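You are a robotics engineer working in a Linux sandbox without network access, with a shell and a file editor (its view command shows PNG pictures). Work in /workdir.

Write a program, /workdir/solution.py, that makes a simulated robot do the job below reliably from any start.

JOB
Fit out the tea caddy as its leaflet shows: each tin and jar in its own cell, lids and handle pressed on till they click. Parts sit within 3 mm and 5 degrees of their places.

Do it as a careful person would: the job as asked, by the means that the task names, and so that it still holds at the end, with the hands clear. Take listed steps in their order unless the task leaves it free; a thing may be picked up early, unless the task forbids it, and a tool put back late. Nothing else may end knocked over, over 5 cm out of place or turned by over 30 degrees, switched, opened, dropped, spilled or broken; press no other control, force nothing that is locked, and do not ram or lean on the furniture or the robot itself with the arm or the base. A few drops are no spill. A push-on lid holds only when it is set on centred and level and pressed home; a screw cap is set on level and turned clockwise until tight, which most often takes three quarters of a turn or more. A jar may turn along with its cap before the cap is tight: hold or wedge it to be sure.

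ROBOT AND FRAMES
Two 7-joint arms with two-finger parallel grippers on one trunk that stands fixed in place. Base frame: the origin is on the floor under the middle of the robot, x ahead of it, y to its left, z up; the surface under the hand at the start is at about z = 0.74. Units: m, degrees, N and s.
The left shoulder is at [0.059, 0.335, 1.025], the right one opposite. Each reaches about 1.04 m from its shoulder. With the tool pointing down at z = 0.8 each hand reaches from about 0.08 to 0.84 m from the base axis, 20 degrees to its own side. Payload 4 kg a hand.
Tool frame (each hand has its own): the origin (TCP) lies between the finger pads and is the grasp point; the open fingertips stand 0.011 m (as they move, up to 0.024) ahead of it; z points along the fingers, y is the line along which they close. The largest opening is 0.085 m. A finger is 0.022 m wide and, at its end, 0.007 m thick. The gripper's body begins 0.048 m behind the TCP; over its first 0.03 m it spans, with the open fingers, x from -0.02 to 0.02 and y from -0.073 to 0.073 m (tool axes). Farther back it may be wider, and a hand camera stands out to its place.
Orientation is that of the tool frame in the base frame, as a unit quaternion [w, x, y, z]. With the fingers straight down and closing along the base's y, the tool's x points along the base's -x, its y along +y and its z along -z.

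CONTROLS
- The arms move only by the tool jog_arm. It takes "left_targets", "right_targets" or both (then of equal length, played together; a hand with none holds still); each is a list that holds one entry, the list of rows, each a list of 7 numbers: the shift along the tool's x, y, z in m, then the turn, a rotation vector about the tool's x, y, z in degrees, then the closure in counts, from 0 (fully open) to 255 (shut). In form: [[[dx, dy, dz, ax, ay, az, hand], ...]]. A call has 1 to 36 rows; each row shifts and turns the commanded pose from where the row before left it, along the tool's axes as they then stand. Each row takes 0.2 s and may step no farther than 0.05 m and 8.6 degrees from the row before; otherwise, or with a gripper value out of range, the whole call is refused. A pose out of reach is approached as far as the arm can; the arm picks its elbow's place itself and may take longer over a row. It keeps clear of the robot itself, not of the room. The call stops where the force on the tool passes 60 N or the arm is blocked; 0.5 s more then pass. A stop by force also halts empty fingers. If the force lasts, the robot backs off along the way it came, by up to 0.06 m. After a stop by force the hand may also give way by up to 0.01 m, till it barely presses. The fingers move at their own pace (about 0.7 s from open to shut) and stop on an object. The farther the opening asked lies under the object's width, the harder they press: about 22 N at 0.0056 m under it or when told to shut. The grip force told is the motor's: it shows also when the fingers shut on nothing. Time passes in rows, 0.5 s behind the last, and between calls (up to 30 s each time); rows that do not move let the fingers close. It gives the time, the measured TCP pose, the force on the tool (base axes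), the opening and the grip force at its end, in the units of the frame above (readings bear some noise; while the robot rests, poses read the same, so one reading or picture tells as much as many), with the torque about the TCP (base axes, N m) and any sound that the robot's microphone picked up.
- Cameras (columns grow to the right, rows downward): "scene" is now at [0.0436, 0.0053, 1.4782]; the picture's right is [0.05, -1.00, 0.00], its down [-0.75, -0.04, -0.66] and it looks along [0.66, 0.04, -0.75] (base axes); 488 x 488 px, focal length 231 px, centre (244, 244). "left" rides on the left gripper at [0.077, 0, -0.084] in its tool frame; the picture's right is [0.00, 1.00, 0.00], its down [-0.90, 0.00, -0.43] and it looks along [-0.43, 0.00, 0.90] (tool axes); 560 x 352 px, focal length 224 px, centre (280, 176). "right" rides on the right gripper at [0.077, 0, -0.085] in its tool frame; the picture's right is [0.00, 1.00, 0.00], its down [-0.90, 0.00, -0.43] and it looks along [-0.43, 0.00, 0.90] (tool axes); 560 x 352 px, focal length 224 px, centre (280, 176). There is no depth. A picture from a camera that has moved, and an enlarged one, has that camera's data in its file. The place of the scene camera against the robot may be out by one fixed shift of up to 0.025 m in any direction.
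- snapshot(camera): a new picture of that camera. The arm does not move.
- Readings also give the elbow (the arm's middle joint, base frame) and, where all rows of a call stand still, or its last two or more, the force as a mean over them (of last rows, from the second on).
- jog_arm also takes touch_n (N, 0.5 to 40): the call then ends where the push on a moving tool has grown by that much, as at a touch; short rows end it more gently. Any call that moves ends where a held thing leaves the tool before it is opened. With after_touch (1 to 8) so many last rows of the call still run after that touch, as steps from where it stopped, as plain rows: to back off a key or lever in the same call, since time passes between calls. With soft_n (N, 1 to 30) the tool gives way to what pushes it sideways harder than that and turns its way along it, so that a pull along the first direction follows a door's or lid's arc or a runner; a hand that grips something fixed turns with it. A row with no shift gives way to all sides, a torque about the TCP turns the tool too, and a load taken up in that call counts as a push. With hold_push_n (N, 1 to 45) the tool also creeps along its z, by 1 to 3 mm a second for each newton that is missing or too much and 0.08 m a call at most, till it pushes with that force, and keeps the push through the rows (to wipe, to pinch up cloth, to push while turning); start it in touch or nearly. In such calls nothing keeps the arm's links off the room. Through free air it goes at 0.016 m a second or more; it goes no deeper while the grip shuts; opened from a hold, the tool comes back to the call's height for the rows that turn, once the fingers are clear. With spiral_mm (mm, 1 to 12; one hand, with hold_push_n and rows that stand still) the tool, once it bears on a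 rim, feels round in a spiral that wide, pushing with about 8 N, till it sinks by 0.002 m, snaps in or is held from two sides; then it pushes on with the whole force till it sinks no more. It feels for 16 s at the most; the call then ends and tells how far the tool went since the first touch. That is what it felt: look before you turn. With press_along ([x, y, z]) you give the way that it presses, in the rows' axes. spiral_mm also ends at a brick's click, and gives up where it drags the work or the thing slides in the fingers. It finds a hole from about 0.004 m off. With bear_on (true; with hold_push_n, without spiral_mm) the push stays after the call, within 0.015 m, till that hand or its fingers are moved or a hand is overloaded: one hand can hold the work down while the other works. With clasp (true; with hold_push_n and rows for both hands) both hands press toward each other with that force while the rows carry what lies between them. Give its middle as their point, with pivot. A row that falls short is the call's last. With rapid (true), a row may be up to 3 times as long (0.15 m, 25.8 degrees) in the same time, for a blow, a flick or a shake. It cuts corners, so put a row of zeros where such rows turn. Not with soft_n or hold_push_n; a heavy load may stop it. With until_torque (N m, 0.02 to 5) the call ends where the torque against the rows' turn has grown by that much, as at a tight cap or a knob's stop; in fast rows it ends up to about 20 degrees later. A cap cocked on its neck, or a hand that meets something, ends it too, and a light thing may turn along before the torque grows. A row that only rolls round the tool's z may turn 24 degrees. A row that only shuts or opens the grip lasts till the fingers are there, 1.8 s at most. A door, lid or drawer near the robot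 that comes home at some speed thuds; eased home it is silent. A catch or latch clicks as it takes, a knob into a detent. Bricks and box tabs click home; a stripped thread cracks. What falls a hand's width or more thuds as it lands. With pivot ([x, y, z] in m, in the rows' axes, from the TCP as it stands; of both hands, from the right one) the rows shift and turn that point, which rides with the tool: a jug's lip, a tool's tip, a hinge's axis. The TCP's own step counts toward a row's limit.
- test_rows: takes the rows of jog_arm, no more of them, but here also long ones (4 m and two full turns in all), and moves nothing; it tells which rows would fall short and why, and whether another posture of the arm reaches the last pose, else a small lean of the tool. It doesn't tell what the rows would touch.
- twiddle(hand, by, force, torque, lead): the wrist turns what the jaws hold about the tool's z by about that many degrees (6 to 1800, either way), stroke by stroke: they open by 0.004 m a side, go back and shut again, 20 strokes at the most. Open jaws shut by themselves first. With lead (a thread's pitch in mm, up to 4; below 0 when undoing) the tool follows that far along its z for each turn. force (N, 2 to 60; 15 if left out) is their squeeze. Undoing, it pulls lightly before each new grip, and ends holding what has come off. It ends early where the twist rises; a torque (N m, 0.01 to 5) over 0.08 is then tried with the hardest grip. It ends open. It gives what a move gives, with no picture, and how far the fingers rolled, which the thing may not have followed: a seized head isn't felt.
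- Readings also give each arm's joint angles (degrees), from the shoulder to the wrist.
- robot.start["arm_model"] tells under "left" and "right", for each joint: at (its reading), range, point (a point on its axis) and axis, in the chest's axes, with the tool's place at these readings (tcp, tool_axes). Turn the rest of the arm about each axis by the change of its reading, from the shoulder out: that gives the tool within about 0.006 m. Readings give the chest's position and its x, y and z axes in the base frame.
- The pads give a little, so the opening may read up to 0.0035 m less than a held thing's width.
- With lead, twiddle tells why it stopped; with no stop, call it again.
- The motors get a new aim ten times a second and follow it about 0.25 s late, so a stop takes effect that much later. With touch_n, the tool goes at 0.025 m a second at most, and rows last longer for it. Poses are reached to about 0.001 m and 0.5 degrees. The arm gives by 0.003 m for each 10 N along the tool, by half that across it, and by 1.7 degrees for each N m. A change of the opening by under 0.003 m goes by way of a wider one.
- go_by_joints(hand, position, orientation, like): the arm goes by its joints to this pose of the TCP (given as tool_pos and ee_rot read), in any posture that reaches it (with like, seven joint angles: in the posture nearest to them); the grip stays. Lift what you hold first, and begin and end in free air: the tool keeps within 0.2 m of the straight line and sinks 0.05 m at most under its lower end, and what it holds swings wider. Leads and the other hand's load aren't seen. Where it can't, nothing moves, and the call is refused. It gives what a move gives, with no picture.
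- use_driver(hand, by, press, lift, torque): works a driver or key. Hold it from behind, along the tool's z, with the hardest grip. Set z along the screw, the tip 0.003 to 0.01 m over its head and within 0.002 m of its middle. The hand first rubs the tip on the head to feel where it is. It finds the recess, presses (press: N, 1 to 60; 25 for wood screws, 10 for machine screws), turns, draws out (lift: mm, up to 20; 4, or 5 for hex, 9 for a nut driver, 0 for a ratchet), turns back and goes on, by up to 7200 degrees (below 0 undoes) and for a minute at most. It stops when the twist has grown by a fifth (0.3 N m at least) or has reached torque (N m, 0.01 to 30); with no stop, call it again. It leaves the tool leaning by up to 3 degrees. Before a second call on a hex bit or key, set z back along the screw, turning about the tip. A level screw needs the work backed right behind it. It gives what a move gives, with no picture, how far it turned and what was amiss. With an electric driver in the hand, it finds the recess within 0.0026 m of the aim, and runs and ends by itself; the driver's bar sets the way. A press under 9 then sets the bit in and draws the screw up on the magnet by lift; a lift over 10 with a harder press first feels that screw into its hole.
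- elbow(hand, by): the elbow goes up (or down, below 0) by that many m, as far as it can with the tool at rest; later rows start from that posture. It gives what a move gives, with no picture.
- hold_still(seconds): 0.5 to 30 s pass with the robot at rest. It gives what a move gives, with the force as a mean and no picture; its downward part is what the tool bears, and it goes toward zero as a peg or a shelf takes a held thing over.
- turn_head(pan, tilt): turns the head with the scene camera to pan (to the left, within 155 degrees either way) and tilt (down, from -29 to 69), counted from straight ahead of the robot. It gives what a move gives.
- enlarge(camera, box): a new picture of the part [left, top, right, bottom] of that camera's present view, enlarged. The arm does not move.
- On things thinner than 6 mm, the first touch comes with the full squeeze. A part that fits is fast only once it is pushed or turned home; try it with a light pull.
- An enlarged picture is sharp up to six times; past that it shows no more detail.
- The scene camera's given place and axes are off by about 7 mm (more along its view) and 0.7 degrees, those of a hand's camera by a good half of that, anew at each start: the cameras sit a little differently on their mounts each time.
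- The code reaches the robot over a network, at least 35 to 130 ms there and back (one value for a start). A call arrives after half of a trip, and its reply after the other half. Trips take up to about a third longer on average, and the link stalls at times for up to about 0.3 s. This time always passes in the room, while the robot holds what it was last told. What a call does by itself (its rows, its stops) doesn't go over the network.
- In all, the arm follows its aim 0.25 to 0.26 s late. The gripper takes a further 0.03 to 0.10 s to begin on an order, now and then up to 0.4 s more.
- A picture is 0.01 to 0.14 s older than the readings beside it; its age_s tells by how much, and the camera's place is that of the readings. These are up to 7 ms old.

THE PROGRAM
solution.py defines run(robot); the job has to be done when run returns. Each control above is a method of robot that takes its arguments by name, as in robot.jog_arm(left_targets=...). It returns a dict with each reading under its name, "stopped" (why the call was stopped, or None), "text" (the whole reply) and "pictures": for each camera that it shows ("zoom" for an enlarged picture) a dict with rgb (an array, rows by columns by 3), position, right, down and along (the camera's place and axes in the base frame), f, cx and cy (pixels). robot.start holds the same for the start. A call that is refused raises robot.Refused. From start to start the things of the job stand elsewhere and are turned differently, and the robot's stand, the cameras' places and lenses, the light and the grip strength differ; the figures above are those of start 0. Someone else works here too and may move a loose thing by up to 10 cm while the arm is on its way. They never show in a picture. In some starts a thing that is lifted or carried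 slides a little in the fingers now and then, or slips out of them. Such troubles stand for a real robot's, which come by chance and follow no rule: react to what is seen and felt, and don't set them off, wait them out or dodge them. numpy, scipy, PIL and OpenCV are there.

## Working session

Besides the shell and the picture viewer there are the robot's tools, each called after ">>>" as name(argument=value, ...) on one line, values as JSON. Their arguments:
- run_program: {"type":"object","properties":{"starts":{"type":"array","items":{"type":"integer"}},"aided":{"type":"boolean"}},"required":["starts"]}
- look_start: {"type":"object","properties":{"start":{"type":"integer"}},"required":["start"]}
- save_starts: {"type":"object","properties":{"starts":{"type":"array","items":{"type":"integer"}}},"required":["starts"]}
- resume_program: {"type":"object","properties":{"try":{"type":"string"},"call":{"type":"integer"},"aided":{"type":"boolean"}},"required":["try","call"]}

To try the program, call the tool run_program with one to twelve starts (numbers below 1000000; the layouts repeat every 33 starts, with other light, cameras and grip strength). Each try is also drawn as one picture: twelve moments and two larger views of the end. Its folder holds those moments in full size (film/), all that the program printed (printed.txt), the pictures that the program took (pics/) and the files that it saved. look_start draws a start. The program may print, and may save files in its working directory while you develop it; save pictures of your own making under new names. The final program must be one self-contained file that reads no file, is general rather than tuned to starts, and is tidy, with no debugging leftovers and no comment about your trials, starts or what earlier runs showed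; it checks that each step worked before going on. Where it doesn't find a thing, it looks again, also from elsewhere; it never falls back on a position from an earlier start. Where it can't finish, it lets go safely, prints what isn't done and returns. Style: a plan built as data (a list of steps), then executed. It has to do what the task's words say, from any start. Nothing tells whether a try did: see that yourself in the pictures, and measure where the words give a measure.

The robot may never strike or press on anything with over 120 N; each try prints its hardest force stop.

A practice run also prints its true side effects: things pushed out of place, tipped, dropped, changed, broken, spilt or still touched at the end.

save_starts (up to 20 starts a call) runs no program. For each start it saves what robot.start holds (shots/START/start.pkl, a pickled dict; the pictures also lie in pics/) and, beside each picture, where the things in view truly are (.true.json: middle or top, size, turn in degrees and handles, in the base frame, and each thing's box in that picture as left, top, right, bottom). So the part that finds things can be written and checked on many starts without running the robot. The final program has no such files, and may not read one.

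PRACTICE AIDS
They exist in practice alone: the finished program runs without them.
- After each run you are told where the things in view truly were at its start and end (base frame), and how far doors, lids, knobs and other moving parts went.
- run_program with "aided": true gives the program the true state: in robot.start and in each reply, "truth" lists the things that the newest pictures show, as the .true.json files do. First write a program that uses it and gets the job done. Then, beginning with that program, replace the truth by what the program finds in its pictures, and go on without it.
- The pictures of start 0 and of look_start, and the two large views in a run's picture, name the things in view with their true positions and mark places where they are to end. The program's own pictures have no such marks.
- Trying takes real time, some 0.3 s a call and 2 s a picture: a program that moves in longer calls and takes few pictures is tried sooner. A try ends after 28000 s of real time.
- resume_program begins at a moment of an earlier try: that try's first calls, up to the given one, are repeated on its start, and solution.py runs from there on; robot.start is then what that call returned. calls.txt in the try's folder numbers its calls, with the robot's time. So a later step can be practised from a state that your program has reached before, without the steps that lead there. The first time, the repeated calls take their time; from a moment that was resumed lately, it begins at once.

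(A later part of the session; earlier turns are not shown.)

```bash
cd /workdir; cat src/30_vision.py
```

```text
# ---------------------------------------------------------------- seeing
# Things are found by sweeping their outline over a picture and measured by fitting their edges to it.

DIRECTIONS = 8          # edge directions told apart in a sweep
WEAK_EDGE = 0.035       # relative change of colour per pixel that just counts as an edge
FINE = (0.003, 0.002, 0.001, 0.0007)                # how far edges are looked for, round by round
COARSE = (0.006, 0.004) + FINE
STANDING = (0.01, 0.01, 1e-5, 1e-3, 1e-3, 3)        # doubts about a thing that stands on a known level
UNSURE = (0.01, 0.01, 0.005, 1, 1, 3)
KNOWN, FREE = (1e-5,) * 6, (0.01, 0.01, 0.01, 10, 10, 10)


def shot_frame(shot):
    axes = np.stack([shot["right"], shot["down"], shot["along"]], 1)
    return pose(shot["position"], Rotation.from_matrix(axes).as_matrix())


class Camera:
    """A camera on its carrier. Its true frame is the given one @ correction; `doubt` bounds that."""

    def __init__(self, name, shot, carrier, doubt):
        self.name, self.doubt, self.correction, self.white = name, doubt, pose(), np.full(3, 160.0)
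        self.mount, self.focal = inv(carrier) @ shot_frame(shot), shot["f"]
        self.size = np.array(np.shape(shot["rgb"])[1::-1])

    def box_round(self, points, margin):
        """The part of the view that holds the points, given in the carrier's frame; None for all of it."""
        local = apply(inv(self.mount @ self.correction), points).reshape(-1, 3)
        scale = self.focal / np.maximum(local[:, 2:], 0.02)
        low, high = (np.clip(pick((local[:, :2] + side * margin) * scale, 0) + self.size / 2, 0, self.size)
                     for pick, side in ((np.min, -1), (np.max, 1)))
        half = self.size / 2 * max(*(high - low) / self.size, 1 / 6)
        centre = np.clip((low + high) / 2, half, self.size - half)
        return np.rint([*centre - half, *centre + half]).astype(int).tolist() if half[0] < 0.45 * self.size[0] else None


class Picture:
    def __init__(self, shot, camera, arms):
        self.rgb = np.asarray(shot["rgb"], np.float32)
        self.given, self.camera = shot_frame(shot), camera
        self.arms = arms.only(arms.distances([shot["position"]])[:, 0] > 0.015)
        self.focal, self.centre = shot["f"], np.array([shot["cx"], shot["cy"]]) - 0.5
        self.size = np.array(self.rgb.shape[1::-1])
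        self.smooth = cv2.GaussianBlur(self.rgb, (0, 0), 0.7)
        self.maps = {}

    @property
    def frame(self):
        return self.given @ self.camera.correction

    @property
    def eye(self):
        return self.frame[:3, 3]

    def project(self, points):
        local = apply(inv(self.frame), points)
        return local[..., :2] / np.maximum(local[..., 2:], 1e-3) * self.focal + self.centre

    def pixels_per_m(self, points):
        return self.focal / np.maximum(apply(inv(self.frame), points)[..., 2], 0.02)

    def inside(self, pixels, border=3):
        return np.all((pixels >= border) & (pixels < self.size - 1 - border), -1)

    def shows(self, points, others=Solids(), own=Solids()):
        """Which of the points, which lie on `own`, are in sight and clear of the outline of all else."""
        seen = self.inside(self.project(points))
        for solids, grow in ((own, -0.0002), (self.arms + others, 0.0015)):
            seen[seen] = ~solids.hide(self.eye, points[seen], grow)
        return seen

    def colours(self, pixels):
        at = np.float32(pixels).reshape(len(pixels), -1, 2)
        found = cv2.remap(self.smooth, at, None, cv2.INTER_LINEAR, borderMode=cv2.BORDER_REPLICATE)
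        return found.reshape(*pixels.shape[:-1], 3)

    def edge_maps(self, slack):
        """For each direction, from 0 to 1, how clear an edge lies within `slack` pixels."""
        if slack not in self.maps:
            level = cv2.GaussianBlur(self.rgb.mean(2), (0, 0), 2) + 30
            across, down = (cv2.Sobel(self.smooth, cv2.CV_32F, *order, scale=0.25) for order in ((1, 0), (0, 1)))
            xx, yy, xy = ((a * b).mean(2) for a, b in ((across, across), (down, down), (across, down)))
            clear = np.clip(np.sqrt(xx + yy) / level / WEAK_EDGE - 0.5, 0, 2) / 2
            normal = np.arctan2(2 * xy, xx - yy) / 2
            disc = cv2.getStructuringElement(cv2.MORPH_ELLIPSE, (2 * slack + 1,) * 2)
            maps = [clear * np.cos(normal - k * np.pi / DIRECTIONS) ** 12 for k in range(DIRECTIONS)]
            self.maps[slack] = np.stack([cv2.GaussianBlur(cv2.dilate(np.float32(m), disc), (0, 0), 0.3 + slack / 2)
                                         for m in maps])
        return self.maps[slack]

    def nearest_edges(self, pixels, normals, reach):
        """How far along its normal each pixel lies from the likeliest edge within reach, or nan."""
        steps = np.arange(-np.ceil(reach) - 2, np.ceil(reach) + 2.1, 0.5)
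        line = pixels[:, None] + steps[:, None] * normals[:, None]
        beside = normals[:, None, ::-1] * [1.2, -1.2]
        profile = sum(self.colours(line + k * beside) for k in (-1, 0, 1)) / 3
        change = norm(profile[:, 4:] - profile[:, :-4], axis=2) / np.sqrt(3)
        clear = (change / ((profile[:, 4:] + profile[:, :-4]).mean(2) / 2 + 30))[:, 1:-1]
        before, here, after, steps = change[:, :-2], change[:, 1:-1], change[:, 2:], steps[3:-3]
        peaks = (here >= before) & (here > after) & (clear > WEAK_EDGE)
        worth = peaks * np.sqrt(np.minimum(clear, 0.3)) * np.exp(-1.5 * (steps / reach) ** 2)
        best = np.arange(len(pixels)), worth.argmax(1)
        fraction = (after - before)[best] / np.maximum(2 * here - before - after, 1e-6)[best] / 4
        return np.where(worth[best] > 0, steps[best[1]] + fraction, np.nan)


def matched_edges(thing, picture, reach, others):
    """The thing's edge points in sight, their normals in the picture and the pixels they are seen at."""
    frame = thing.frame
    points, tangents = thing.kind.edges(apply(inv(frame), picture.eye))
    seen = picture.shows(apply(frame, points), others, thing.solids)
    points, tangents = points[seen], tangents[seen]
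    if not len(points):
        return points, np.zeros((0, 2)), np.zeros((0, 2)), np.zeros(0)
    pixels = picture.project(apply(frame, points))
    normals = unit(picture.project(apply(frame, points + 1e-4 * tangents)) - pixels)[:, ::-1] * [1, -1]
    scale = np.median(picture.pixels_per_m(apply(frame, points)))
    offsets = picture.nearest_edges(pixels, normals, max(1.5, reach * scale))
    return points, normals, pixels + offsets[:, None] * normals, offsets


def edge_hits(thing, pictures, others):
    """For each of the thing's edge points in sight, whether it lies on an edge in the pictures."""
    hits = []
    for picture in pictures:
        offsets = matched_edges(thing, picture, 0.001, others)[3]
        hits.extend(np.abs(offsets) < 0.7 + 0.0003 * picture.pixels_per_m(thing.middle))
    return hits


def support(thing, pictures, others=Solids()):
    hits = edge_hits(thing, pictures, others)
    return sum(hits) / max(len(hits), 40)


def evidence(thing, pictures, others):
    """Hits less misses. Of two poses that both fit, this favours the one that explains more."""
    return sum(1 if hit else -1 for hit in edge_hits(thing, pictures, others))


def fit(things, pictures, doubt, reaches=FINE, others=Solids(), axes=np.eye(3), cameras=(), guides=None):
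    """Moves the things, and corrects the cameras, till the edges match.

    `doubt` tells how far a thing may be off along (m) and about (degrees) the given axes.
    `guides` tells for the first round where each picture, taken by itself, shows the thing.
    """
    owners = list(things) + list(cameras)
    doubts = np.array([doubt] * len(things) + [camera.doubt for camera in cameras], float)
    doubts[:, 3:] = np.radians(doubts[:, 3:])
    stiffness, total = 1 / doubts.ravel() ** 2, np.zeros(doubts.size)
    for reach in reaches:
        pairings = []
        for (index, thing), picture in itertools.product(enumerate(things), pictures):
            rest = others + join(other.solids for other in things if other is not thing)
            if not guides or picture in guides:
                subject = (guides[picture], picture, 0.001) if guides else (thing, picture, reach)
                points, normals, pixels, offsets = matched_edges(*subject, rest)
                found = np.isfinite(offsets)
                pairings.append((index, picture, points[found], normals[found], pixels[found]))
        guides = None
        for _ in range(4):
            matrix, vector = np.diag(stiffness), -stiffness * total
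            for index, picture, points, normals, pixels in pairings:
                thing, view = things[index], picture.frame
                points = apply(thing.frame, points)
                local = apply(inv(view), points)
                scale = picture.focal / local[:, 2]
                miss = ((pixels - picture.project(points)) * normals).sum(1)
                slope = np.column_stack([normals, -(normals * local[:, :2]).sum(1) / local[:, 2]]) * scale[:, None]
                push = slope @ view[:3, :3].T
                rows = np.zeros((len(points), len(owners), 6))
                rows[:, index] = np.hstack([push @ axes, np.cross(points - thing.middle, push) @ axes])
                for number, camera in enumerate(cameras, len(things)):
                    if camera is picture.camera:
                        rows[:, number] = -np.hstack([slope, np.cross(local, slope)])
                rows = rows.reshape(len(points), doubts.size)
                noise = 0.6 + 0.0002 * scale
                weight = 1 / noise ** 2 / (1 + (miss / np.maximum(0.4, reach * scale / 3)) ** 2) ** 2
                matrix += rows.T @ (rows * weight[:, None])
                vector += rows.T @ (weight * miss)
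            change = np.linalg.solve(matrix, vector)
            total += change
            for owner, step in zip(owners, change.reshape(-1, 6)):
                if isinstance(owner, Camera):
                    owner.correction = owner.correction @ pose(step[:3], turn(*np.degrees(step[3:])))
                else:
                    about = pose(owner.middle, axes)
                    owner.frame = about @ pose(step[:3], turn(*np.degrees(step[3:]))) @ inv(about) @ owner.frame


def sweep(sights, shifts, spacing):
    """How well edges, given as (picture, points, directions), match at each of the shifts, from 0 to 1."""
    total, count = np.zeros((2, len(shifts)))
    for picture, points, tangents in sights:
        back = inv(picture.frame)
        inside = picture.inside(picture.project(points.mean(0) + shifts), -60)
        if not inside.any():
            continue
        scale = np.median(picture.pixels_per_m(points.mean(0) + shifts[inside]))
        maps = picture.edge_maps(int(np.clip(round(0.4 * spacing * scale), 0, 8)))
        moves = np.float32(shifts[inside] @ back[:3, :3].T).T[:, None]
        place, along = (np.float32(local).T[:, :, None] for local in (apply(back, points), tangents @ back[:3, :3].T))
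        depth = np.maximum(moves[2] + place[2], 1e-3)
        x, y = (moves[0] + place[0]) / depth, (moves[1] + place[1]) / depth
        normal = np.arctan2(along[0] - x * along[2], y * along[2] - along[1])
        column, row = (np.rint(v * picture.focal + c).astype(int) for v, c in zip((x, y), picture.centre.tolist()))
        seen = (column >= 0) & (column < picture.size[0]) & (row >= 0) & (row < picture.size[1])
        direction = np.rint(normal * (DIRECTIONS / np.pi)).astype(int) % DIRECTIONS
        total[inside] += (maps[direction, row * seen, column * seen] * seen).sum(0)
        count[inside] += seen.sum(0)
    return total / np.maximum(count, 0.8 * max((len(points) for _, points, _ in sights), default=1))


def sights_of(thing, pictures, others=None):
    """The thing's edges in each picture. Without `others`, only the thing itself hides any."""
    sights = []
    for picture in pictures:
        eye = apply(inv(thing.frame), picture.eye)
        points, tangents = thing.kind.edges(eye)
        seen = np.flatnonzero(~thing.kind.solids.hide(eye, points, -0.0002))
        if others is not None:
            seen = seen[picture.shows(apply(thing.frame, points[seen]), others)]
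        seen = seen[::len(seen) // 120 + 1]
        if len(seen) > 5:
            sights.append((picture, apply(thing.frame, points[seen]), tangents[seen] @ thing.frame[:3, :3].T))
    return sights


def grid(low, high, spacing):
    steps = [np.arange(a, b + 1e-9, spacing) for a, b in zip(low, high)]
    return np.stack(np.meshgrid(*steps, indexing="ij"), -1).reshape(-1, len(steps))


def matches(kind, pictures, low, high, floor, yaws, spacing, stance=pose()):
    """The frames, between two corners and in that stance on the floor, where the kind's edges match; the best first."""
    block = grid((-15.5, -15.5, 0), (15.5, 15.5, 0), 1) * spacing
    first, last = np.add(low[:2], 15 * spacing), np.add(high[:2], 16 * spacing)
    places, scores = [], []
    for centre in grid((*first, floor), (*last, floor), 32 * spacing):
        near = [picture for picture in pictures if picture.inside(picture.project(centre + block[::11])).any()]
        places.append(centre + block)
        scores.append([sweep(sights_of(Thing("", kind, upright(centre, yaw) @ stance), near), block, spacing) for yaw in yaws])
    places, scores = np.vstack(places), np.hstack(scores)
    yaw_at, score = np.asarray(yaws)[scores.argmax(0)], scores.max(0)
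    places, yaw_at, score = (values[score > 0.25] for values in (places, yaw_at, score))
    while score.any():
        best = score.argmax()
        yield upright(places[best], yaw_at[best]) @ stance
        score[norm(places - places[best], axis=1) < 0.015] = 0


def nudge(thing, pictures, moves, spacing, others=Solids()):
    """Gives the thing that one of the moves, each a shift after a turn about its middle, that matches best."""
    shifts, turns = moves
    start, middle, best = thing.frame, thing.middle, -1.0
    sights = sights_of(thing, pictures, others)
    for rotation in turns:
        turned = [(picture, (points - middle) @ rotation.T + middle, tangents @ rotation.T) for picture, points, tangents in sights]
        score = sweep(turned, shifts, spacing) - 0.5 * norm(shifts, axis=1) - 0.001 * norm(turn_vector(rotation))
        if score.max() > best:
            best = score.max()
            thing.frame = pose(middle + shifts[score.argmax()], rotation) @ pose(-middle) @ start


def slides(reach, spacing, yaws=(0,)):
    """Moves on the level, for a nudge."""
    return grid((-reach, -reach, 0), (reach, reach, 0), spacing), [turn(z=yaw) for yaw in yaws]


def fit_freely(thing, pictures, others):
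    """Fits a thing that may lie on or lean against something, from coarse to fine."""
    for spacing, angle in ((0.005, 9), (0.005, 9), (0.003, 5), (0.002, 3)):
        turns = [turn(*vector) for vector in grid((-angle,) * 3, (angle,) * 3, angle)]
        nudge(thing, pictures, (grid((-3,) * 3, (3,) * 3, 1) * spacing, turns), spacing, others)
    fit([thing], pictures, FREE, COARSE, others)


def calibrate(camera, thing, pictures, doubt):
    """Corrects the camera so that all its pictures agree on the thing. Gives their support."""
    guides = {}
    for picture in pictures:
        ray, supports = unit(thing.middle - picture.eye) * camera.doubt[2], {}
        for depth in (0, -0.7, 0.7, -1.4, 1.4):
            guess = replace(thing, frame=shifted(thing.frame, ray * depth))
            nudge(guess, [picture], slides(0.045, 0.005, range(-6, 7, 2)), 0.005)
            fit([guess], [picture], UNSURE, COARSE)
            supports[guess] = support(guess, [picture])
            if not 0 < supports[guess] < 0.9:
                break
        if max(supports.values()) > max(0.7, support(thing, [picture]) - 0.1):
            guides[picture] = max(supports, key=supports.get)
    fit([thing], pictures, doubt, (0.1,) + FINE, cameras=[camera], guides=guides)
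    return support(thing, pictures)


def side_colours(thing, pictures, others):
    """The colours, as shares of white, on those sides of the thing that face the cameras."""
    found = [np.zeros((0, 3))]
    for picture in pictures:
        points = apply(thing.frame, thing.kind.skin(apply(inv(thing.frame), picture.eye)))
        points = points[picture.shows(points, others, thing.solids)]
        if len(points):
            found.append(picture.colours(picture.project(points)) / picture.camera.white)
    return np.vstack(found)


def colour_miss(seen, colour):
    """How far the bulk of the colours seen is from that one. Brightness counts less than hue."""
    if len(seen) < 8:
        return 0.1
    brighter = np.log((norm(seen, axis=1) + 0.02) / (norm(colour) + 0.02))
    return np.percentile(np.hypot(norm(unit(seen + 0.02) - unit(np.add(colour, 0.02)), axis=1), 0.12 * brighter), 35)
```

```bash
cd /workdir; cat src/40_robot.py
```

```text
# ---------------------------------------------------------------- the robot

UPPER_ARM, FOREARM, WRIST = 0.4208, 0.3144, 0.3095
FULL_OPENING = 0.085
ROWS_PER_CALL = 36
SLACK = 4               # degrees by which a planned pose may be corrected past the limits it was planned in


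class Trouble(Exception):
    """A step did not go as planned and has to be tried afresh."""


def finger_tip(opening):
    """How far the fingertips stand ahead of the TCP."""
    return np.sqrt(0.057 ** 2 - (opening / 2 - 0.0055) ** 2) - 0.0324


@lru_cache(maxsize=None)
def gripper(opening):
    """The hand with its camera and wrist, in the tool frame."""
    half, tip = opening / 2, finger_tip(opening)

    def link(start, end, half_width, radius):
        along = np.subtract(end, start)
        solid = Solids.box((-half_width, -radius, -radius / 2), (half_width, radius, norm(along) + radius / 2))
        return solid.moved(pose((0, *start), turn(x=-np.degrees(np.arctan2(*along)))))

    knuckle = (0.057 + 0.13 * half, -0.055 - 0.63 * half)
    finger = (Solids.box((-0.011, half, tip), (0.011, half + 0.007, tip - 0.0375))
              + Solids.box((-0.0075, half + 0.007, tip - 0.004), (0.0075, half + 0.014, tip - 0.04))
              + Solids.box((-0.0135, half + 0.004, tip - 0.037), (0.0135, half + 0.03, tip - 0.053))
              + link((half + 0.026, tip - 0.046), knuckle, 0.016, 0.007)
              + link(knuckle, (0.031, -0.085), 0.012, 0.007)
              + link((half + 0.007, tip - 0.04), (0.013, -0.077), 0.0195, 0.005))
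    return (finger + finger.moved(upright((0, 0, 0), 180))
            + Solids.box((-0.02, -0.022, -0.048), (0.02, 0.022, -0.078))
            + Solids.box((-0.03, -0.042, -0.074), (0.03, 0.042, -0.098))
            + Solids.box((-0.058, -0.019, -0.078), (-0.03, 0.019, -0.116))
            + Solids.box((0.061, -0.013, -0.087), (0.097, 0.013, -0.11))
            + Solids.box((0.035, -0.045, -0.134), (0.082, 0.045, -0.163))
            + Solids.rod((0, 0, -0.09), (0, 0, -0.15), 0.038)
            + Solids.rod((0, 0, -0.15), (0, 0, -WRIST - 0.045), 0.046))


class Arm:
    def __init__(self, rig, side):
        self.rig, self.side = rig, side
        self.sign = 1 if side == "left" else -1
        self.shoulder = np.add(rig.readings["chest position"], rig.readings["arm_model"][side]["point"][1])
        self.aim, self.closure = self.pose, 0
        self.camera = Camera(side, rig.readings["pictures"][side], self.pose, (0.005,) * 3 + (0.5,) * 3)
        self.held, self.hold, self.way_out = None, None, []
        self.rest = pose((0.36, 0.48 * self.sign, 1.07), tool_axes(60 * self.sign))

    def read(self, name):
        return self.rig.readings[f"{self.side}_{name}"]

    @property
    def other(self):
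        return self.rig.left if self is self.rig.right else self.rig.right

    @property
    def pose(self):
        return pose(self.read("tool_pos"), Rotation.from_quat(np.roll(self.read("ee_rot"), -1)).as_matrix())

    @property
    def solids(self):
        wrist, elbow = apply(self.pose, -WRIST * UP), self.read("elbow")
        return (gripper(round(float(self.read("grip_width")), 3)).moved(self.pose)
                + Solids.rod(self.shoulder, elbow, 0.055) + Solids.rod(elbow, wrist, 0.055))

    @property
    def empty(self):
        return self.read("grip_width") < 0.6 * self.hold.width

    def hand(self):
        """The gripper as it stands, with its load, in the tool frame."""
        fingers = gripper(round(float(self.read("grip_width")), 3))
        return fingers + self.held.kind.solids.moved(self.hold.frame) if self.held else fingers

    def joints(self, frame):
        """The joint angles for a pose with the elbow straight up, signed as for the right arm."""
        wrist = apply(frame, -WRIST * UP) - self.shoulder
        span = np.clip(norm(wrist), UPPER_ARM - FOREARM + 1e-6, UPPER_ARM + FOREARM - 1e-6)
        rise = np.degrees(np.arcsin(unit(wrist)[2]))
        at_shoulder, at_wrist = (np.degrees(np.arccos((span ** 2 + a ** 2 - b ** 2) / (2 * span * a)))
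                                 for a, b in ((UPPER_ARM, FOREARM), (FOREARM, UPPER_ARM)))
        forearm = turn(z=bearing(wrist)) @ turn(y=90 - rise + at_wrist)
        hand = forearm.T @ frame[:3, :3]
        roll, bend = -bearing(hand[:, 2]), np.degrees(np.arccos(np.clip(hand[2, 2], -1, 1)))
        return np.array([bearing(wrist), 90 - rise - at_shoulder, 0, at_shoulder + at_wrist, roll, bend, bearing(hand[2])])

    def reaches(self, frame, slack=0):
        azimuth, _, _, elbow, roll, bend, twist = self.joints(frame)
        return min(54 - abs(elbow - 76), 95 - abs(roll), 44 - abs(bend - 64), 145 - abs(twist),
                   55 - abs(azimuth * self.sign + 15)) > -slack

    def strain(self, frame):
        """A cost that grows toward the limits of reach."""
        _, _, _, elbow, roll, bend, twist = self.joints(frame)
        return (twist / 135) ** 4 + (roll / 90) ** 4 + ((bend - 64) / 42) ** 8 + ((elbow - 76) / 52) ** 8

    def drawn_in(self, frame, pull=0.0):
        """The pose drawn toward the shoulder by that much, or by the nearest length that leaves it in reach."""
        inward = unit((self.shoulder - frame[:3, 3]) * [1, 1, 0])
        frames = [shifted(frame, inward * (pull + more / 100)) for more in sorted(range(-20, 31), key=abs)]
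        return next(filter(self.reaches, frames), frames[0])

    def eye(self, frame):
        return apply(frame, self.camera.mount[:3, 3])

    def viewpoint(self, target, twist, pitch, distance):
        """A pose from which the camera looks at the target."""
        axes = tool_axes(bearing(target - self.shoulder) + twist, pitch)
        return self.drawn_in(pose(target - axes @ apply(self.camera.mount, UP * distance), axes))

    def way_to(self, goal, step, start=None):
        """Poses on the straight way from the present aim to the goal, turning the way the wrist allows."""
        start = self.aim if start is None else start
        (heading, tilt), (end_heading, end_tilt) = heading_and_swing(start), heading_and_swing(goal)
        sweep = wrap(end_heading - heading)
        here, there = self.joints(start), self.joints(goal)
        twist = -self.sign * self.read("joint angles")[6]
        winding = (there[0] + there[6]) - (here[0] + twist + wrap(here[6] - twist))
        sweep += 360 * np.round((winding - sweep) / 360)
        count = max(norm(goal[:3, 3] - start[:3, 3]) / step, (abs(sweep) + norm(end_tilt - tilt)) / 8)
        return [pose(start[:3, 3] + share * (goal - start)[:3, 3],
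                     turn(*(tilt + share * (end_tilt - tilt))) @ tool_axes(heading + share * sweep))
                for share in np.linspace(0, 1, int(count) + 2)]

    def targets(self, way):
        steps = (inv(a) @ b for a, b in zip(way, way[1:]))
        rows = [[*step[:3, 3].tolist(), *turn_vector(step).tolist(), self.closure] for step in steps]
        return {f"{self.side}_targets": [rows]}

    def follow(self, way, **options):
        """Goes along the poses. Tells whether a touch ended the way, and keeps track of the commanded pose."""
        for first in range(0, len(way) - 1, ROWS_PER_CALL):
            part = way[first:first + ROWS_PER_CALL + 1]
            reply = self.rig.call("jog_arm", **self.targets(part), **options)
            stop, self.aim = reply["stopped"] or "", self.pose
            if self.held and self.empty:
                raise Trouble(f"the {self.held.name} slipped out of the hand")
            if any("out of reach" in key for key in reply):
                raise Trouble(f"the {self.side} arm fell short")
            if "touch_n" in options and "row's line" in stop:
                start, along = part[0][:3, 3], unit((part[-1] - part[0])[:3, 3])
                self.aim = pose(start + along * ((self.pose[:3, 3] - start) @ along), part[-1][:3, :3])
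                return True
            if stop:
                raise Trouble(f"the {self.side} arm was stopped: {stop}")
            if "hold_push_n" not in options:
                self.aim = part[-1]
        return False

    def move(self, goal, step=0.04):
        """A move through free air. What is left of the way shows how far the tracked aim is off."""
        self.follow(self.way_to(goal, step))
        self.aim = pose(goal[:3, 3] + 0.4 * (self.pose - goal)[:3, 3],
                        turn(*0.4 * turn_vector(self.pose @ inv(goal))) @ goal[:3, :3])

    def leave(self):
        """Goes what is left of the way out, which is noted wherever the hand goes in among things."""
        while self.way_out:
            self.move(self.way_out[0], 0.008)
            self.way_out.pop(0)

    def feel(self, goal, force, step=0.004):
        return self.follow(self.way_to(goal, step), touch_n=force)

    def lower(self, height, force):
        return self.feel(shifted(self.aim, UP * (height - self.aim[2, 3])), force, 0.002)

    def cross(self, goal):
        """A move of any length, by the joints where rows would run into a joint's limit."""
        way = self.way_to(goal, 0.045)
        rows = self.targets(way[:-1:len(way) // ROWS_PER_CALL + 1] + [goal])
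        if len(way) > 5 and any("fall short" in key for key in self.rig.call("test_rows", **rows)):
            like = self.joints(goal) * np.where(np.arange(7) % 2, 1, -self.sign)
            self.rig.call("go_by_joints", hand=self.side, position=goal[:3, 3].tolist(), like=like.tolist(),
                          orientation=np.roll(Rotation.from_matrix(goal[:3, :3]).as_quat(), 1).tolist())
            self.aim = self.pose
        if not np.allclose(goal, self.aim, atol=0.002):
            self.move(goal, 0.045)

    def rummage(self, radius):
        """Bears down lightly and circles outward, so that the held thing drops into its opening."""
        spiral = [turn(z=51 * k) @ (radius * (0.3 + 0.7 * k / 23), 0, 0) for k in range(24)]
        way = [self.aim] + [shifted(self.aim, shift) for shift in spiral] + [self.aim]
        self.follow(way, hold_push_n=2, press_along=(-self.aim[2, :3]).tolist())

    def grip(self, opening):
        self.closure = int(np.interp(opening, [0, 0.0185, 0.049, 0.0686, FULL_OPENING], [255, 200, 110, 50, 0]))
        self.follow([self.aim, self.aim])


class Rig:
    """The robot with its latest readings."""

    def __init__(self, robot):
        self.robot, self.readings, self.sounds = robot, dict(robot.start), []
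        self.arms = self.left, self.right = Arm(self, "left"), Arm(self, "right")
        self.head = Camera("scene", self.readings["pictures"]["scene"], pose(), (0.02,) * 3 + (0.8,) * 3)

    def call(self, control, **arguments):
        try:
            reply = getattr(self.robot, control)(**arguments)
        except self.robot.Refused as refusal:
            raise Trouble(f"{control} was refused: {refusal}")
        self.readings.update(reply)
        if reply.get("heard"):
            self.sounds.append(str(reply["heard"]))
        for arm in self.arms:
            if arm.held:
                arm.held.frame = arm.pose @ arm.hold.frame
        return reply

    def turn_head(self, pan, tilt):
        self.call("turn_head", pan=pan, tilt=tilt)
        self.head.mount = shot_frame(self.call("snapshot", camera="scene")["pictures"]["scene"])

    def clicks(self):
        return sum(sound.count("snap") + sound.count("click") for sound in self.sounds)

    def look(self, arm, points, margin=0.01):
        """A picture by that arm's camera, or by the head's, enlarged to the points."""
        camera, carrier = (arm.camera, arm.pose) if arm else (self.head, pose())
        box = camera.box_round(apply(inv(carrier), points), margin)
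        reply = self.call("enlarge", camera=camera.name, box=box) if box else self.call("snapshot", camera=camera.name)
        return Picture(*reply["pictures"].values(), camera, join(arm.solids for arm in self.arms))
```

```bash
cd /workdir; cat src/50_world.py
```

```text
# ---------------------------------------------------------------- the world

CADDY_VIEWS = [(-110, -10, 0.31, 0.05), (-40, 15, 0.36, -0.1), (35, 0, 0.24, 0.08), (115, -10, 0.33, -0.06)]
SEARCH_SPOTS = [(0.5, 0.3), (0.8, 0.33), (0.72, 0.05), (0.52, 0.05)]
SEARCH_VIEWS = [[(-60, 10, 0.33), (-20, 35, 0.33), (20, 30, 0.33), (60, 10, 0.33)],
                [(70, 0, 0.28), (40, 25, 0.28), (-40, 25, 0.28), (-70, 0, 0.28)]]
HEAD_TURNS = [(10, 44), (-4, 54), (3, 49)]
CLOSE_VIEWS = [(-75, -10, 0.27), (0, 15, 0.27), (75, -10, 0.27), (-40, 20, 0.33), (40, 20, 0.33), (0, 40, 0.36)]
TABLE_LOW, TABLE_HIGH = np.array([0.25, -0.62]), np.array([1.0, 0.62])


def best_fitting(name, kind, frames, pictures, count):
    """Of the first frames, the one where that kind fits the pictures best, or None where none fits."""
    guesses = [Thing(name, kind, frame) for frame in itertools.islice(frames, count)]
    for guess in guesses:
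        nudge(guess, pictures, slides(0.009, 0.003, (-2, 0, 2)), 0.003)
        fit([guess], pictures, STANDING)
    supports = [support(guess, pictures) for guess in guesses]
    return guesses[np.argmax(supports)] if max(supports, default=0) > 0.45 else None


def ratings_of(thing, pictures, others):
    """For each name that a thing of its kind may have, how well its shape and colour in the pictures suit it."""
    shape, seen = support(thing, pictures, others), side_colours(thing, pictures, others)
    if thing.flat:
        return {thing.name: shape - 3 * max(0, colour_miss(seen, FLAT_COLOURS[thing.kind]) - 0.07)}
    return {name: shape + 0.06 - 1.3 * colour_miss(seen, colour)
            for name, (kind, colour) in COLOURS.items() if kind.bands == thing.kind.bands}


def resembles(thing, pictures, others):
    """Whether close pictures show the thing's shape and colour at its place."""
    colour, allowed = (FLAT_COLOURS[thing.kind], 0.08) if thing.flat else (COLOURS[thing.name][1], 0.14)
    return support(thing, pictures, others) > 0.6 and colour_miss(side_colours(thing, pictures, others), colour) < allowed


def tray_colours(frame, pictures, others=Solids()):
    points = apply(frame, grid((-0.1, -0.12, TRAY_FLOOR), (0.1, 0.12, TRAY_FLOOR), 0.01))
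    return np.vstack([picture.colours(picture.project(points))[picture.shows(points, others)] for picture in pictures])


def pale(colours):
    return colours[:, 2] > 0.66 * colours[:, 0]


class World:
    """Where everything is, as far as the robot has seen it."""

    def __init__(self, rig):
        self.rig, self.surveyed, self.head_turns = rig, False, itertools.cycle(HEAD_TURNS)
        self.caddy, self.rack, self.leaflet, self.trays, self.fence = None, None, None, [], Solids()
        self.loose, self.seated, self.lost = [], [], []

    def solids(self, *but):
        things = [self.caddy, self.rack, self.leaflet, *self.trays, *self.loose, *self.seated, *(arm.held for arm in self.rig.arms)]
        return join([self.fence] + [thing.solids for thing in things if thing and thing not in but])

    def ground(self):
        table = Solids.box((0.15, -1, TABLE - 0.1), (1.3, 1, TABLE)).only([0])
        return join([table, CADDY_BOTTOM.moved(self.caddy.frame)] + [TRAY_BOTTOM.moved(tray.frame) for tray in self.trays])

    def floor(self, point):
        ground = self.ground()
        under = ground.distances([(*point[:2], TABLE + 0.001)])[:, 0] < 0
        return ground.bounds()[1][under, 2].max(initial=TABLE)

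    def in_rack(self, thing):
        return thing in self.loose and any(kind is thing.kind and np.allclose(self.rack.frame @ place, thing.frame, atol=1e-4)
                                           for _, kind, place in RACK_PLACES)

    def shift(self, thing, frame):
        """Moves a thing together with those that go with it."""
        group = [thing]
        if thing is self.caddy:
            group += self.seated
        elif thing is self.rack or self.in_rack(thing):
            tray = min(self.trays, key=lambda tray: norm(tray.middle - self.rack.middle))
            group = [self.rack, tray, *filter(self.in_rack, self.loose)]
        change = frame @ inv(thing.frame)
        for part in group:
            part.frame = change @ part.frame

    def lose(self, thing):
        self.loose.remove(thing)
        self.lost.append(thing)

    # ---- going about

    def travel(self, arm, goal):
        """Takes the hand and its load up, across over everything, and down to the goal."""
        arm.leave()
        room, hand = self.solids(arm.held) + arm.other.solids, arm.hand()
        gap = min(hand.moved(end).gap(room, 0.025) for end in (arm.aim, goal))
        wide = gap - 0.2 * abs(gap) - 0.0003
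        lowest = TABLE + TIN.height + 0.02 - min(hand.moved(pose(rotation=end[:3, :3])).wire[:, 2].min() for end in (arm.aim, goal))
        if norm((goal - arm.aim)[:2, 3]) < 0.06:
            lowest = TABLE
        for margin, rise, pull in itertools.product((wide, min(wide, 0.0005)), (0, 0.03, 0.06, 0.1, 0.15, 0.2), (0, 0.08)):
            level = max(lowest, min(arm.aim[2, 3], goal[2, 3]) + rise, max(arm.aim[2, 3], goal[2, 3]) - 0.15 * (rise == 0))
            up, over = (arm.drawn_in(shifted(end, UP * max(0, level - end[2, 3])), pull) if pull or level > end[2, 3] else end
                        for end in (arm.aim, goal))
            way = arm.way_to(up, 0.03) + arm.way_to(over, 0.03, up) + list(spread(over, goal, 0.03))
            if all(hand.moved(frame).gap(room, margin) >= margin for frame in way):
                for stop in (up, over, goal):
                    arm.cross(stop)
                return
        raise Trouble(f"no free way for the {arm.side} hand")

    def park(self, *arms):
        for arm in arms or self.rig.arms:
            if norm(arm.aim[:3, 3] - arm.rest[:3, 3]) > 0.02:
                self.travel(arm, arm.rest)

    def overview(self):
        """The table in six enlarged pictures by the head's camera."""
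        self.park()
        return [self.rig.look(None, [*grid((x - 0.17, y - 0.2, TABLE), (x + 0.17, y + 0.2, TABLE), 0.1), (x + 0.17, y, z)], 0.02)
                for x, z in ((0.44, 0.85), (0.78, 1.02)) for y in (-0.36, 0.04, 0.44)]

    def view(self, arm, target, twist, pitch, distance, points, margin):
        """A picture of the target by that hand, as a list that is empty where the view is not to be had."""
        frame = arm.viewpoint(target, twist, pitch, distance)
        if not arm.reaches(frame) or arm.hand().moved(frame).gap(self.solids(arm.held), 0.03) < 0.03:
            return []
        self.travel(arm, frame)
        return [self.rig.look(arm, points, margin)]

    def view_caddy(self, arm, choice):
        """A picture of the caddy across one of its corners, the easiest for that hand first."""
        target = self.caddy.middle + UP * 0.04
        straight, now = bearing(target - arm.shoulder), heading_and_swing(arm.aim)[0]
        twists = wrap(bearing(self.caddy.frame[:, 0]) + np.arange(45, 360, 90) - straight)
        twists = sorted(twists[np.abs(twists) < 125], key=lambda twist: abs(twist - wrap(now - straight)))
        return self.view(arm, target, twists[choice], -5, 0.32, [*self.caddy.solids.wire, target + UP * 0.1], 0.02)

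    def view_across(self, arm):
        """A picture that shows the thing in that hand from its side, by the head or by the other hand."""
        thing, other = arm.held, arm.other
        screens = self.solids(thing) + arm.solids

        def worth(eye):
            facing = abs(unit(eye - thing.middle) @ arm.pose[:3, 1])
            return facing * np.mean(~screens.hide(eye, thing.solids.wire))

        if worth(self.rig.head.mount[:3, 3]) > 0.27:
            other = None
        elif norm(other.eye(other.aim) - thing.middle) > 0.42 or worth(other.eye(other.aim)) < 0.27:
            frames = [other.viewpoint(thing.middle, twist, pitch, 0.33) for twist in range(-120, 121, 30) for pitch in (-30, -15)]
            frames = [frame for frame in frames if other.reaches(frame) and other.hand().moved(frame).gap(screens, 0.05) >= 0.05]
            if not frames:
                return []
            self.travel(other, max(frames, key=lambda frame: worth(other.eye(frame)) - 0.1 * other.strain(frame)))
        if norm(thing.middle - self.caddy.middle) > 0.2:
            return [self.rig.look(other, thing.solids.wire, 0.02)]
        return [self.aligned(self.rig.look(other, (thing.solids + self.caddy.solids).wire, 0.02))]

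    def aligned(self, picture):
        """The picture, with its camera's place made to agree with where the caddy is known to be."""
        known = self.caddy.frame
        if self.measure(self.caddy, [picture]):
            picture.given = known @ inv(self.caddy.frame) @ picture.given
            self.shift(self.caddy, known)
        return picture

    # ---- the first survey

    def survey(self):
        """Corrects the cameras on the caddy, and finds everything."""
        if self.caddy:
            self.rig.turn_head(*next(self.head_turns))
        self.loose, scene = [], self.overview()
        self.find_caddy(scene)
        self.find_fixtures(scene)
        seen = {arm: self.calibrate_hand(arm) for arm in (self.rig.right, self.rig.left)}
        if calibrate(self.rig.head, self.caddy, scene, KNOWN) < 0.7:
            raise Trouble("the head's camera does not show the caddy where the hand's does")
        self.find_fixtures(scene)
        self.find_front(scene + seen[self.rig.left] + seen[self.rig.right])
        for pictures in (scene, *seen.values()):
            self.balance_white(pictures)
        self.lost = [Thing(name, kind, None) for name, (kind, _) in COLOURS.items() for _ in range(4 if kind is LID else 1)]
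        self.surveyed = True
        self.search(scene)

    def find_caddy(self, scene):
        """Looks for the caddy with the head's camera, then with each hand's, and corrects the head's camera on it."""
        middle = np.array([0.52, 0.07, TABLE])
        for arm in (None, *self.rig.arms):
            pictures = self.view(arm, middle, 0, 10, 0.42, [middle], 1) if arm else scene
            self.park()
            for frame in itertools.islice(matches(CADDY, pictures, (0.3, -0.3), (0.8, 0.45), TABLE, range(0, 180, 4), 0.008), 3):
                self.caddy, self.rig.head.correction = Thing("caddy", CADDY, frame), pose()
                if calibrate(self.rig.head, self.caddy, scene, STANDING) > 0.7:
                    return
        raise Trouble("the caddy is not in sight")

    def calibrate_hand(self, arm):
        pictures, middle = [], self.caddy.middle
        for twist, pitch, distance, aside in CADDY_VIEWS:
            target = middle + turn(z=bearing(middle - arm.shoulder) + twist) @ (0, aside, 0)
            pictures += self.view(arm, target, twist, pitch, distance, self.caddy.solids.wire, 0.04)
        self.park(arm)
        if len(pictures) < 3 or calibrate(arm.camera, self.caddy, pictures, STANDING) < 0.6:
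            raise Trouble(f"the {arm.side} hand's pictures do not agree on the caddy")
        return pictures

    def find_fixtures(self, scene):
        """The leaflet, the trays, and the rack in which the handle and the dividers stand."""
        frames = matches(LEAFLET, scene, (0.75, -0.3), (1.05, 0.5), TABLE, (-2, 0, 2), 0.005)
        self.leaflet = leaflet = best_fitting("leaflet", LEAFLET, frames, scene, 6)
        frames = matches(TRAY, scene, (0.35, -0.5), (0.85, 0.7), TABLE, range(-6, 7, 3), 0.008)
        frames = [frame for frame in itertools.islice(frames, 80) if pale(tray_colours(frame, scene)).mean() > 0.5]
        self.trays = [best_fitting("tray", TRAY, (frame for frame in frames if side * (frame[1, 3] - leaflet.middle[1]) > 0), scene, 3)
                      for side in (-1, 1) if leaflet]
        if not leaflet or not all(self.trays):
            raise Trouble("the leaflet or a tray is not in sight")
        frames = [next(matches(HANDLE, scene, tray.middle - 0.125, tray.middle + 0.125, TABLE + TRAY_FLOOR, (87, 90, 93), 0.004),
                       tray.frame) for tray in self.trays]
        handle = best_fitting("handle", HANDLE, frames, scene, 2)
        if not handle:
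            raise Trouble("the handle is not in sight")
        self.rack = Thing("rack", RACK, handle.frame)
        self.loose = [Thing(name, kind, handle.frame @ place) for name, kind, place in RACK_PLACES]
        far, left = leaflet.frame[0, 3] + 0.06, max(tray.middle[1] for tray in self.trays) + TRAY_HALF[1] + 0.1
        fence = Solids.box((far, -1, TABLE), (far + 0.1, 1, 1.6)) + Solids.box((0, left, TABLE), (far, left + 0.1, 1.6))
        self.fence = fence.only([0, 1])

    def find_front(self, pictures):
        """Turns the caddy's frame so that the side with the brass plate is its front."""
        plate = grid((-0.04, -0.0653, 0.014), (0.04, -0.0653, 0.03), 0.004)
        beside = plate * (0.5, 1, 1) + np.sign(plate + 1e-4) * (0.065, 0, 0)
        frames, shines = [self.caddy.frame @ upright((0, 0, 0), yaw) for yaw in (0, 180)], []
        for frame in frames:
            shine, weight = 0.03 * 0.33, 0.03
            for picture in pictures:
                facing = unit(picture.eye - apply(frame, plate.mean(0))) @ -frame[:3, 1]
                patches = [points[picture.shows(points, own=self.caddy.solids)] for points in (apply(frame, plate), apply(frame, beside))]
                if facing > 0.12 and min(map(len, patches)) > len(plate) / 2:
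                    on, off = (np.median(picture.colours(picture.project(points))[:, 1]) + 5 for points in patches)
                    shine, weight = shine + facing ** 2 * np.log(on / off), weight + facing ** 2
            shines.append(shine / weight)
        if abs(shines[0] - shines[1]) < 0.12:
            raise Trouble("the caddy's front could not be told from its back")
        self.caddy.frame = frames[np.argmax(shines)]

    def balance_white(self, pictures):
        seen = np.vstack([tray_colours(tray.frame, pictures, self.solids()) for tray in self.trays])
        pictures[0].camera.white = np.median(seen[pale(seen)], 0) if pale(seen).sum() > 30 else self.rig.head.white

    # ---- finding

    def search(self, scene=None):
        """Finds what is lost: with the head's camera, then with the hands' from other sides."""
        if not scene:
            scene = self.overview()
            self.review(scene)
        for _ in range(2):
            self.detect(scene, 0.64)
        for arm in self.rig.arms:
            if self.lost and not arm.held:
                arm.grip(FULL_OPENING)
        for reach in (0.15, 0.5):
            self.detect_fallen(scene, reach)
        for views, arm in itertools.product(SEARCH_VIEWS, (self.rig.right, self.rig.left)):
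            if self.lost:
                self.park()
                spots = [np.array([x, y * arm.sign, TABLE + 0.03]) for x, y in SEARCH_SPOTS]
                pictures = [picture for spot, view in zip(spots, views) for picture in self.view(arm, spot, *view, [spot], 1)]
                self.detect(pictures, 0.56)
                self.detect_fallen(pictures, 0.35)

    def review(self, scene):
        """Follows the caddy and the rack to where they are now, and checks on all loose things."""
        if not self.measure(self.caddy, scene) and not self.follow(self.caddy, CADDY, scene):
            raise Trouble("the caddy is not in sight")
        self.check(self.loose, scene)
        if any(thing.kind is HANDLE for thing in self.lost):
            self.follow(self.rack, HANDLE, scene)

    def follow(self, thing, kind, scene):
        """Moves the thing to where, some way off, the pictures show that kind. Tells whether they do."""
        place, yaws = thing.frame[:3, 3], bearing(thing.frame[:, 0]) + np.arange(-60, 61, 3)
        found = best_fitting("", kind, matches(kind, scene, place - 0.13, place + 0.13, place[2], yaws, 0.005), scene, 4)
        if found:
            self.shift(thing, found.frame)
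        return bool(found)

    def detect(self, pictures, sure):
        """Looks in the pictures for the things that are lost, the tall ones first as they hide others."""
        for kinds in ((HANDLE,), (LONG_DIVIDER, SHORT_DIVIDER), (TIN, LIDDED_TIN, JAR), (LID,)):
            guesses = [guess for kind in kinds if any(thing.kind is kind for thing in self.lost)
                       for guess in itertools.islice(self.guesses(kind, pictures), 36)]
            ratings = {guess: self.rate(guess, pictures) for guess in guesses}
            while True:
                pairs = [(ratings[guess][thing.name], guess, thing) for guess in guesses for thing in self.lost
                         if thing.kind is guess.kind and self.suits(thing.name, ratings[guess])]
                rating, best, thing = max(pairs, key=lambda pair: pair[0], default=(0, None, None))
                if rating < sure:
                    break
                thing.frame = best.frame
                self.lost.remove(thing)
                self.loose.append(thing)
                ratings.update({guess: self.rate(guess, pictures) for guess in guesses if norm(guess.middle - best.middle) < 0.16})

    def suits(self, name, ratings):
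        """Whether that name is rated clearly over those of the other lost things, and not under any."""
        lost = [thing.name for thing in self.lost]
        return name in ratings and all(ratings[name] > rating + (0.04 if other in lost else -0.03)
                                       for other, rating in ratings.items() if other != name)

    def guesses(self, kind, pictures):
        """Free places in sight where a thing of that kind may stand."""
        others = self.solids()
        if not kind.bands:
            yield from (Thing(name, kind, self.rack.frame @ place) for name, its_kind, place in RACK_PLACES if its_kind is kind)
            return
        for frame in itertools.islice(matches(kind, pictures, TABLE_LOW, TABLE_HIGH, TABLE + 0.002, [0], 0.004), 200):
            guess = Thing("", kind, upright((*frame[:2, 3], self.floor(frame[:3, 3]))))
            if guess.solids.gap(others, 0.001) > -0.01 and sights_of(guess, pictures, others):
                nudge(guess, pictures, slides(0.01, 0.002), 0.002, others)
                yield guess

    def rate(self, guess, pictures):
        """Fits a thing on its level to the pictures. Tells for each name how well shape and colour suit it."""
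        others = self.solids()
        if guess.solids.gap(others, 0.001) < -0.006 and not guess.flat:
            return {}
        if guess.flat and any(norm(thing.middle - guess.middle) < 0.01 for thing in self.loose + self.seated):
            return {}
        fitted = replace(guess) if guess.flat else guess
        fit([fitted], pictures, STANDING, FINE[:3], others)
        return ratings_of(fitted, pictures, others)

    def detect_fallen(self, pictures, reach):
        """Looks for each lost thing, lying or standing on anything, around where it was last."""
        for thing in [thing for thing in self.lost if thing.frame is not None]:
            guesses = self.fallen_guesses(thing, pictures, reach)
            apart = [guess for k, guess in enumerate(guesses) if all(norm(guess.middle - other.middle) > 0.05 for other in guesses[:k])]
            if found := next(filter(None, map(self.examine, apart[:3])), None):
                thing.frame = found.frame
                self.lost.remove(thing)
                self.loose.append(thing)

    def fallen_guesses(self, thing, pictures, reach):
        """Where and how the thing may lie, within reach of where it was; the likeliest first."""
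        kind, others, ratings = thing.kind, self.solids(), {}
        low, high = np.maximum(thing.middle[:2] - reach, TABLE_LOW), np.minimum(thing.middle[:2] + reach, TABLE_HIGH)
        step = np.degrees(0.007 / norm(np.ptp(kind.solids.wire, axis=0) / 2))
        for rotation in FALLEN[kind] + (LEANING.get(kind, []) if thing.flat else [turn()]):
            yaws = [0] if abs(rotation[2, 2]) > 0.9 and not thing.flat else np.arange(0, 360, step)
            frames = matches(kind, pictures, low, high, TABLE + 0.01, yaws, 0.005, kind.resting(rotation))
            for frame in itertools.islice(frames, int(100 * reach) + 3):
                guess = self.bedded(replace(thing, frame=frame), pictures[0].eye)
                nudge(guess, pictures, slides(0.012, 0.003, (-step, -step / 2, 0, step / 2, step)), 0.003, others)
                fit([guess], pictures, STANDING, FINE[:3], others)
                ratings[guess] = ratings_of(guess, pictures, others)[thing.name]
        return sorted((guess for guess in ratings if ratings[guess] > 0.35), key=ratings.get, reverse=True)

    def bedded(self, thing, eye):
        """The thing, moved along the line of sight to the lowest place where it lies free."""
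        room, toward = self.solids() + self.ground(), (eye - thing.middle) / (eye - thing.middle)[2]
        for rise in np.arange(-0.01, 0.1, 0.0025):
            raised = replace(thing, frame=shifted(thing.frame, toward * rise))
            if raised.solids.gap(room, 0.001) > -0.0015:
                return raised
        return thing

    def examine(self, guess):
        """Looks closely, from several sides, where a thing may have fallen. Gives it as it lies there, or None."""
        arm = min(self.rig.arms, key=lambda arm: norm(guess.middle - arm.shoulder))
        self.park(arm.other)
        views = (picture for view in CLOSE_VIEWS for picture in self.view(arm, guess.middle, *view, guess.solids.wire, 0.05))
        pictures = list(itertools.islice(views, 3))
        return self.lying(guess, pictures) if len(pictures) > 1 else None

    def lying(self, guess, pictures):
        """The thing as it best fits the pictures near the guess, at rest on something, or None."""
        others, room, worth = self.solids(), self.solids() + self.ground(), {}
        starts = [guess] + [start for picture in pictures for start in self.fallen_guesses(guess, [picture], 0.05)[:2]]
        for start in starts + [start.turned_over() for start in starts]:
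            level, tilted = replace(start), replace(start)
            nudge(level, pictures, slides(0.021, 0.003, range(-8, 9, 2)), 0.003, others)
            fit([level], pictures, STANDING, others=others)
            fit_freely(tilted, pictures, others)
            for found, bonus in ((level, 4), (tilted, 0)):
                cores = room.distances(found.solids.frames[:, :3, 3])
                if -0.003 < found.solids.gap(room, 0.005) < 0.004 and cores.min() > 0.001 and resembles(found, pictures, others):
                    worth[found] = evidence(found, pictures, others) + bonus
        return max(worth, key=worth.get) if max(worth.values(), default=0) > 60 else None

    # ---- measuring

    def measure(self, thing, pictures, doubt=STANDING, moves=None, axes=np.eye(3)):
        """Corrects the thing's place by the pictures. Tells whether it is near there, or None where they leave that open."""
        others, stayed, moved = self.solids(thing), replace(thing), replace(thing)
        if sum(len(points) for _, points, _ in sights_of(thing, pictures, others)) < 40:
            return None
        nudge(moved, pictures, moves or slides(0.012, 0.002, range(-4, 5, 2) if thing.flat else [0]), 0.002, others)
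        fit([moved], pictures, doubt, others=others, axes=axes)
        fit([stayed], pictures, np.multiply(doubt, 0.2), others=others, axes=axes)
        supports = [support(guess, pictures, others) for guess in (stayed, moved)]
        if max(supports) < 0.45:
            return False if max(supports) < 0.33 else None
        self.shift(thing, (moved if supports[1] > supports[0] + 0.04 else stayed).frame)
        return True

    def measure_hold(self, arm, pictures):
        """Corrects how the held thing sits between the pads, along which it may have slid."""
        found = self.measure_in_plane(arm.held, pictures, arm.pose[:3, :3])
        arm.hold = replace(arm.hold, frame=inv(arm.pose) @ arm.held.frame)
        return found

    def measure_in_plane(self, thing, pictures, axes):
        """Measures a thing that is free only in the x-z plane of the axes."""
        moves = grid((-0.024, 0, -0.028), (0.024, 0, 0.028), 0.002) @ axes.T, [turn(*axes[:, 1] * a) for a in range(-24, 25, 2)]
        return self.measure(thing, pictures, (0.005, 0.002, 0.005, 5 if thing.kind is HANDLE else 1, 5, 1), moves, axes)

    def check_caddy(self, pictures):
        if self.measure(self.caddy, pictures) is False:
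            raise Trouble("the caddy is not where it was")

    def check(self, things, pictures):
        """Measures loose things. Gives those that now count as lost, and lids that are seen to lie the other way up."""
        changed = []
        for thing in sorted(things, key=lambda thing: norm(thing.middle - pictures[0].eye)):
            if self.measure(thing, pictures) is False:
                self.lose(thing)
                changed.append(thing)
            elif thing.kind is LID:
                as_known, other_way = (evidence(lid, pictures, self.solids(thing)) for lid in (thing, thing.turned_over()))
                if other_way > as_known + 14:
                    thing.frame = thing.turned_over().frame
                    changed.append(thing)
        return changed
```

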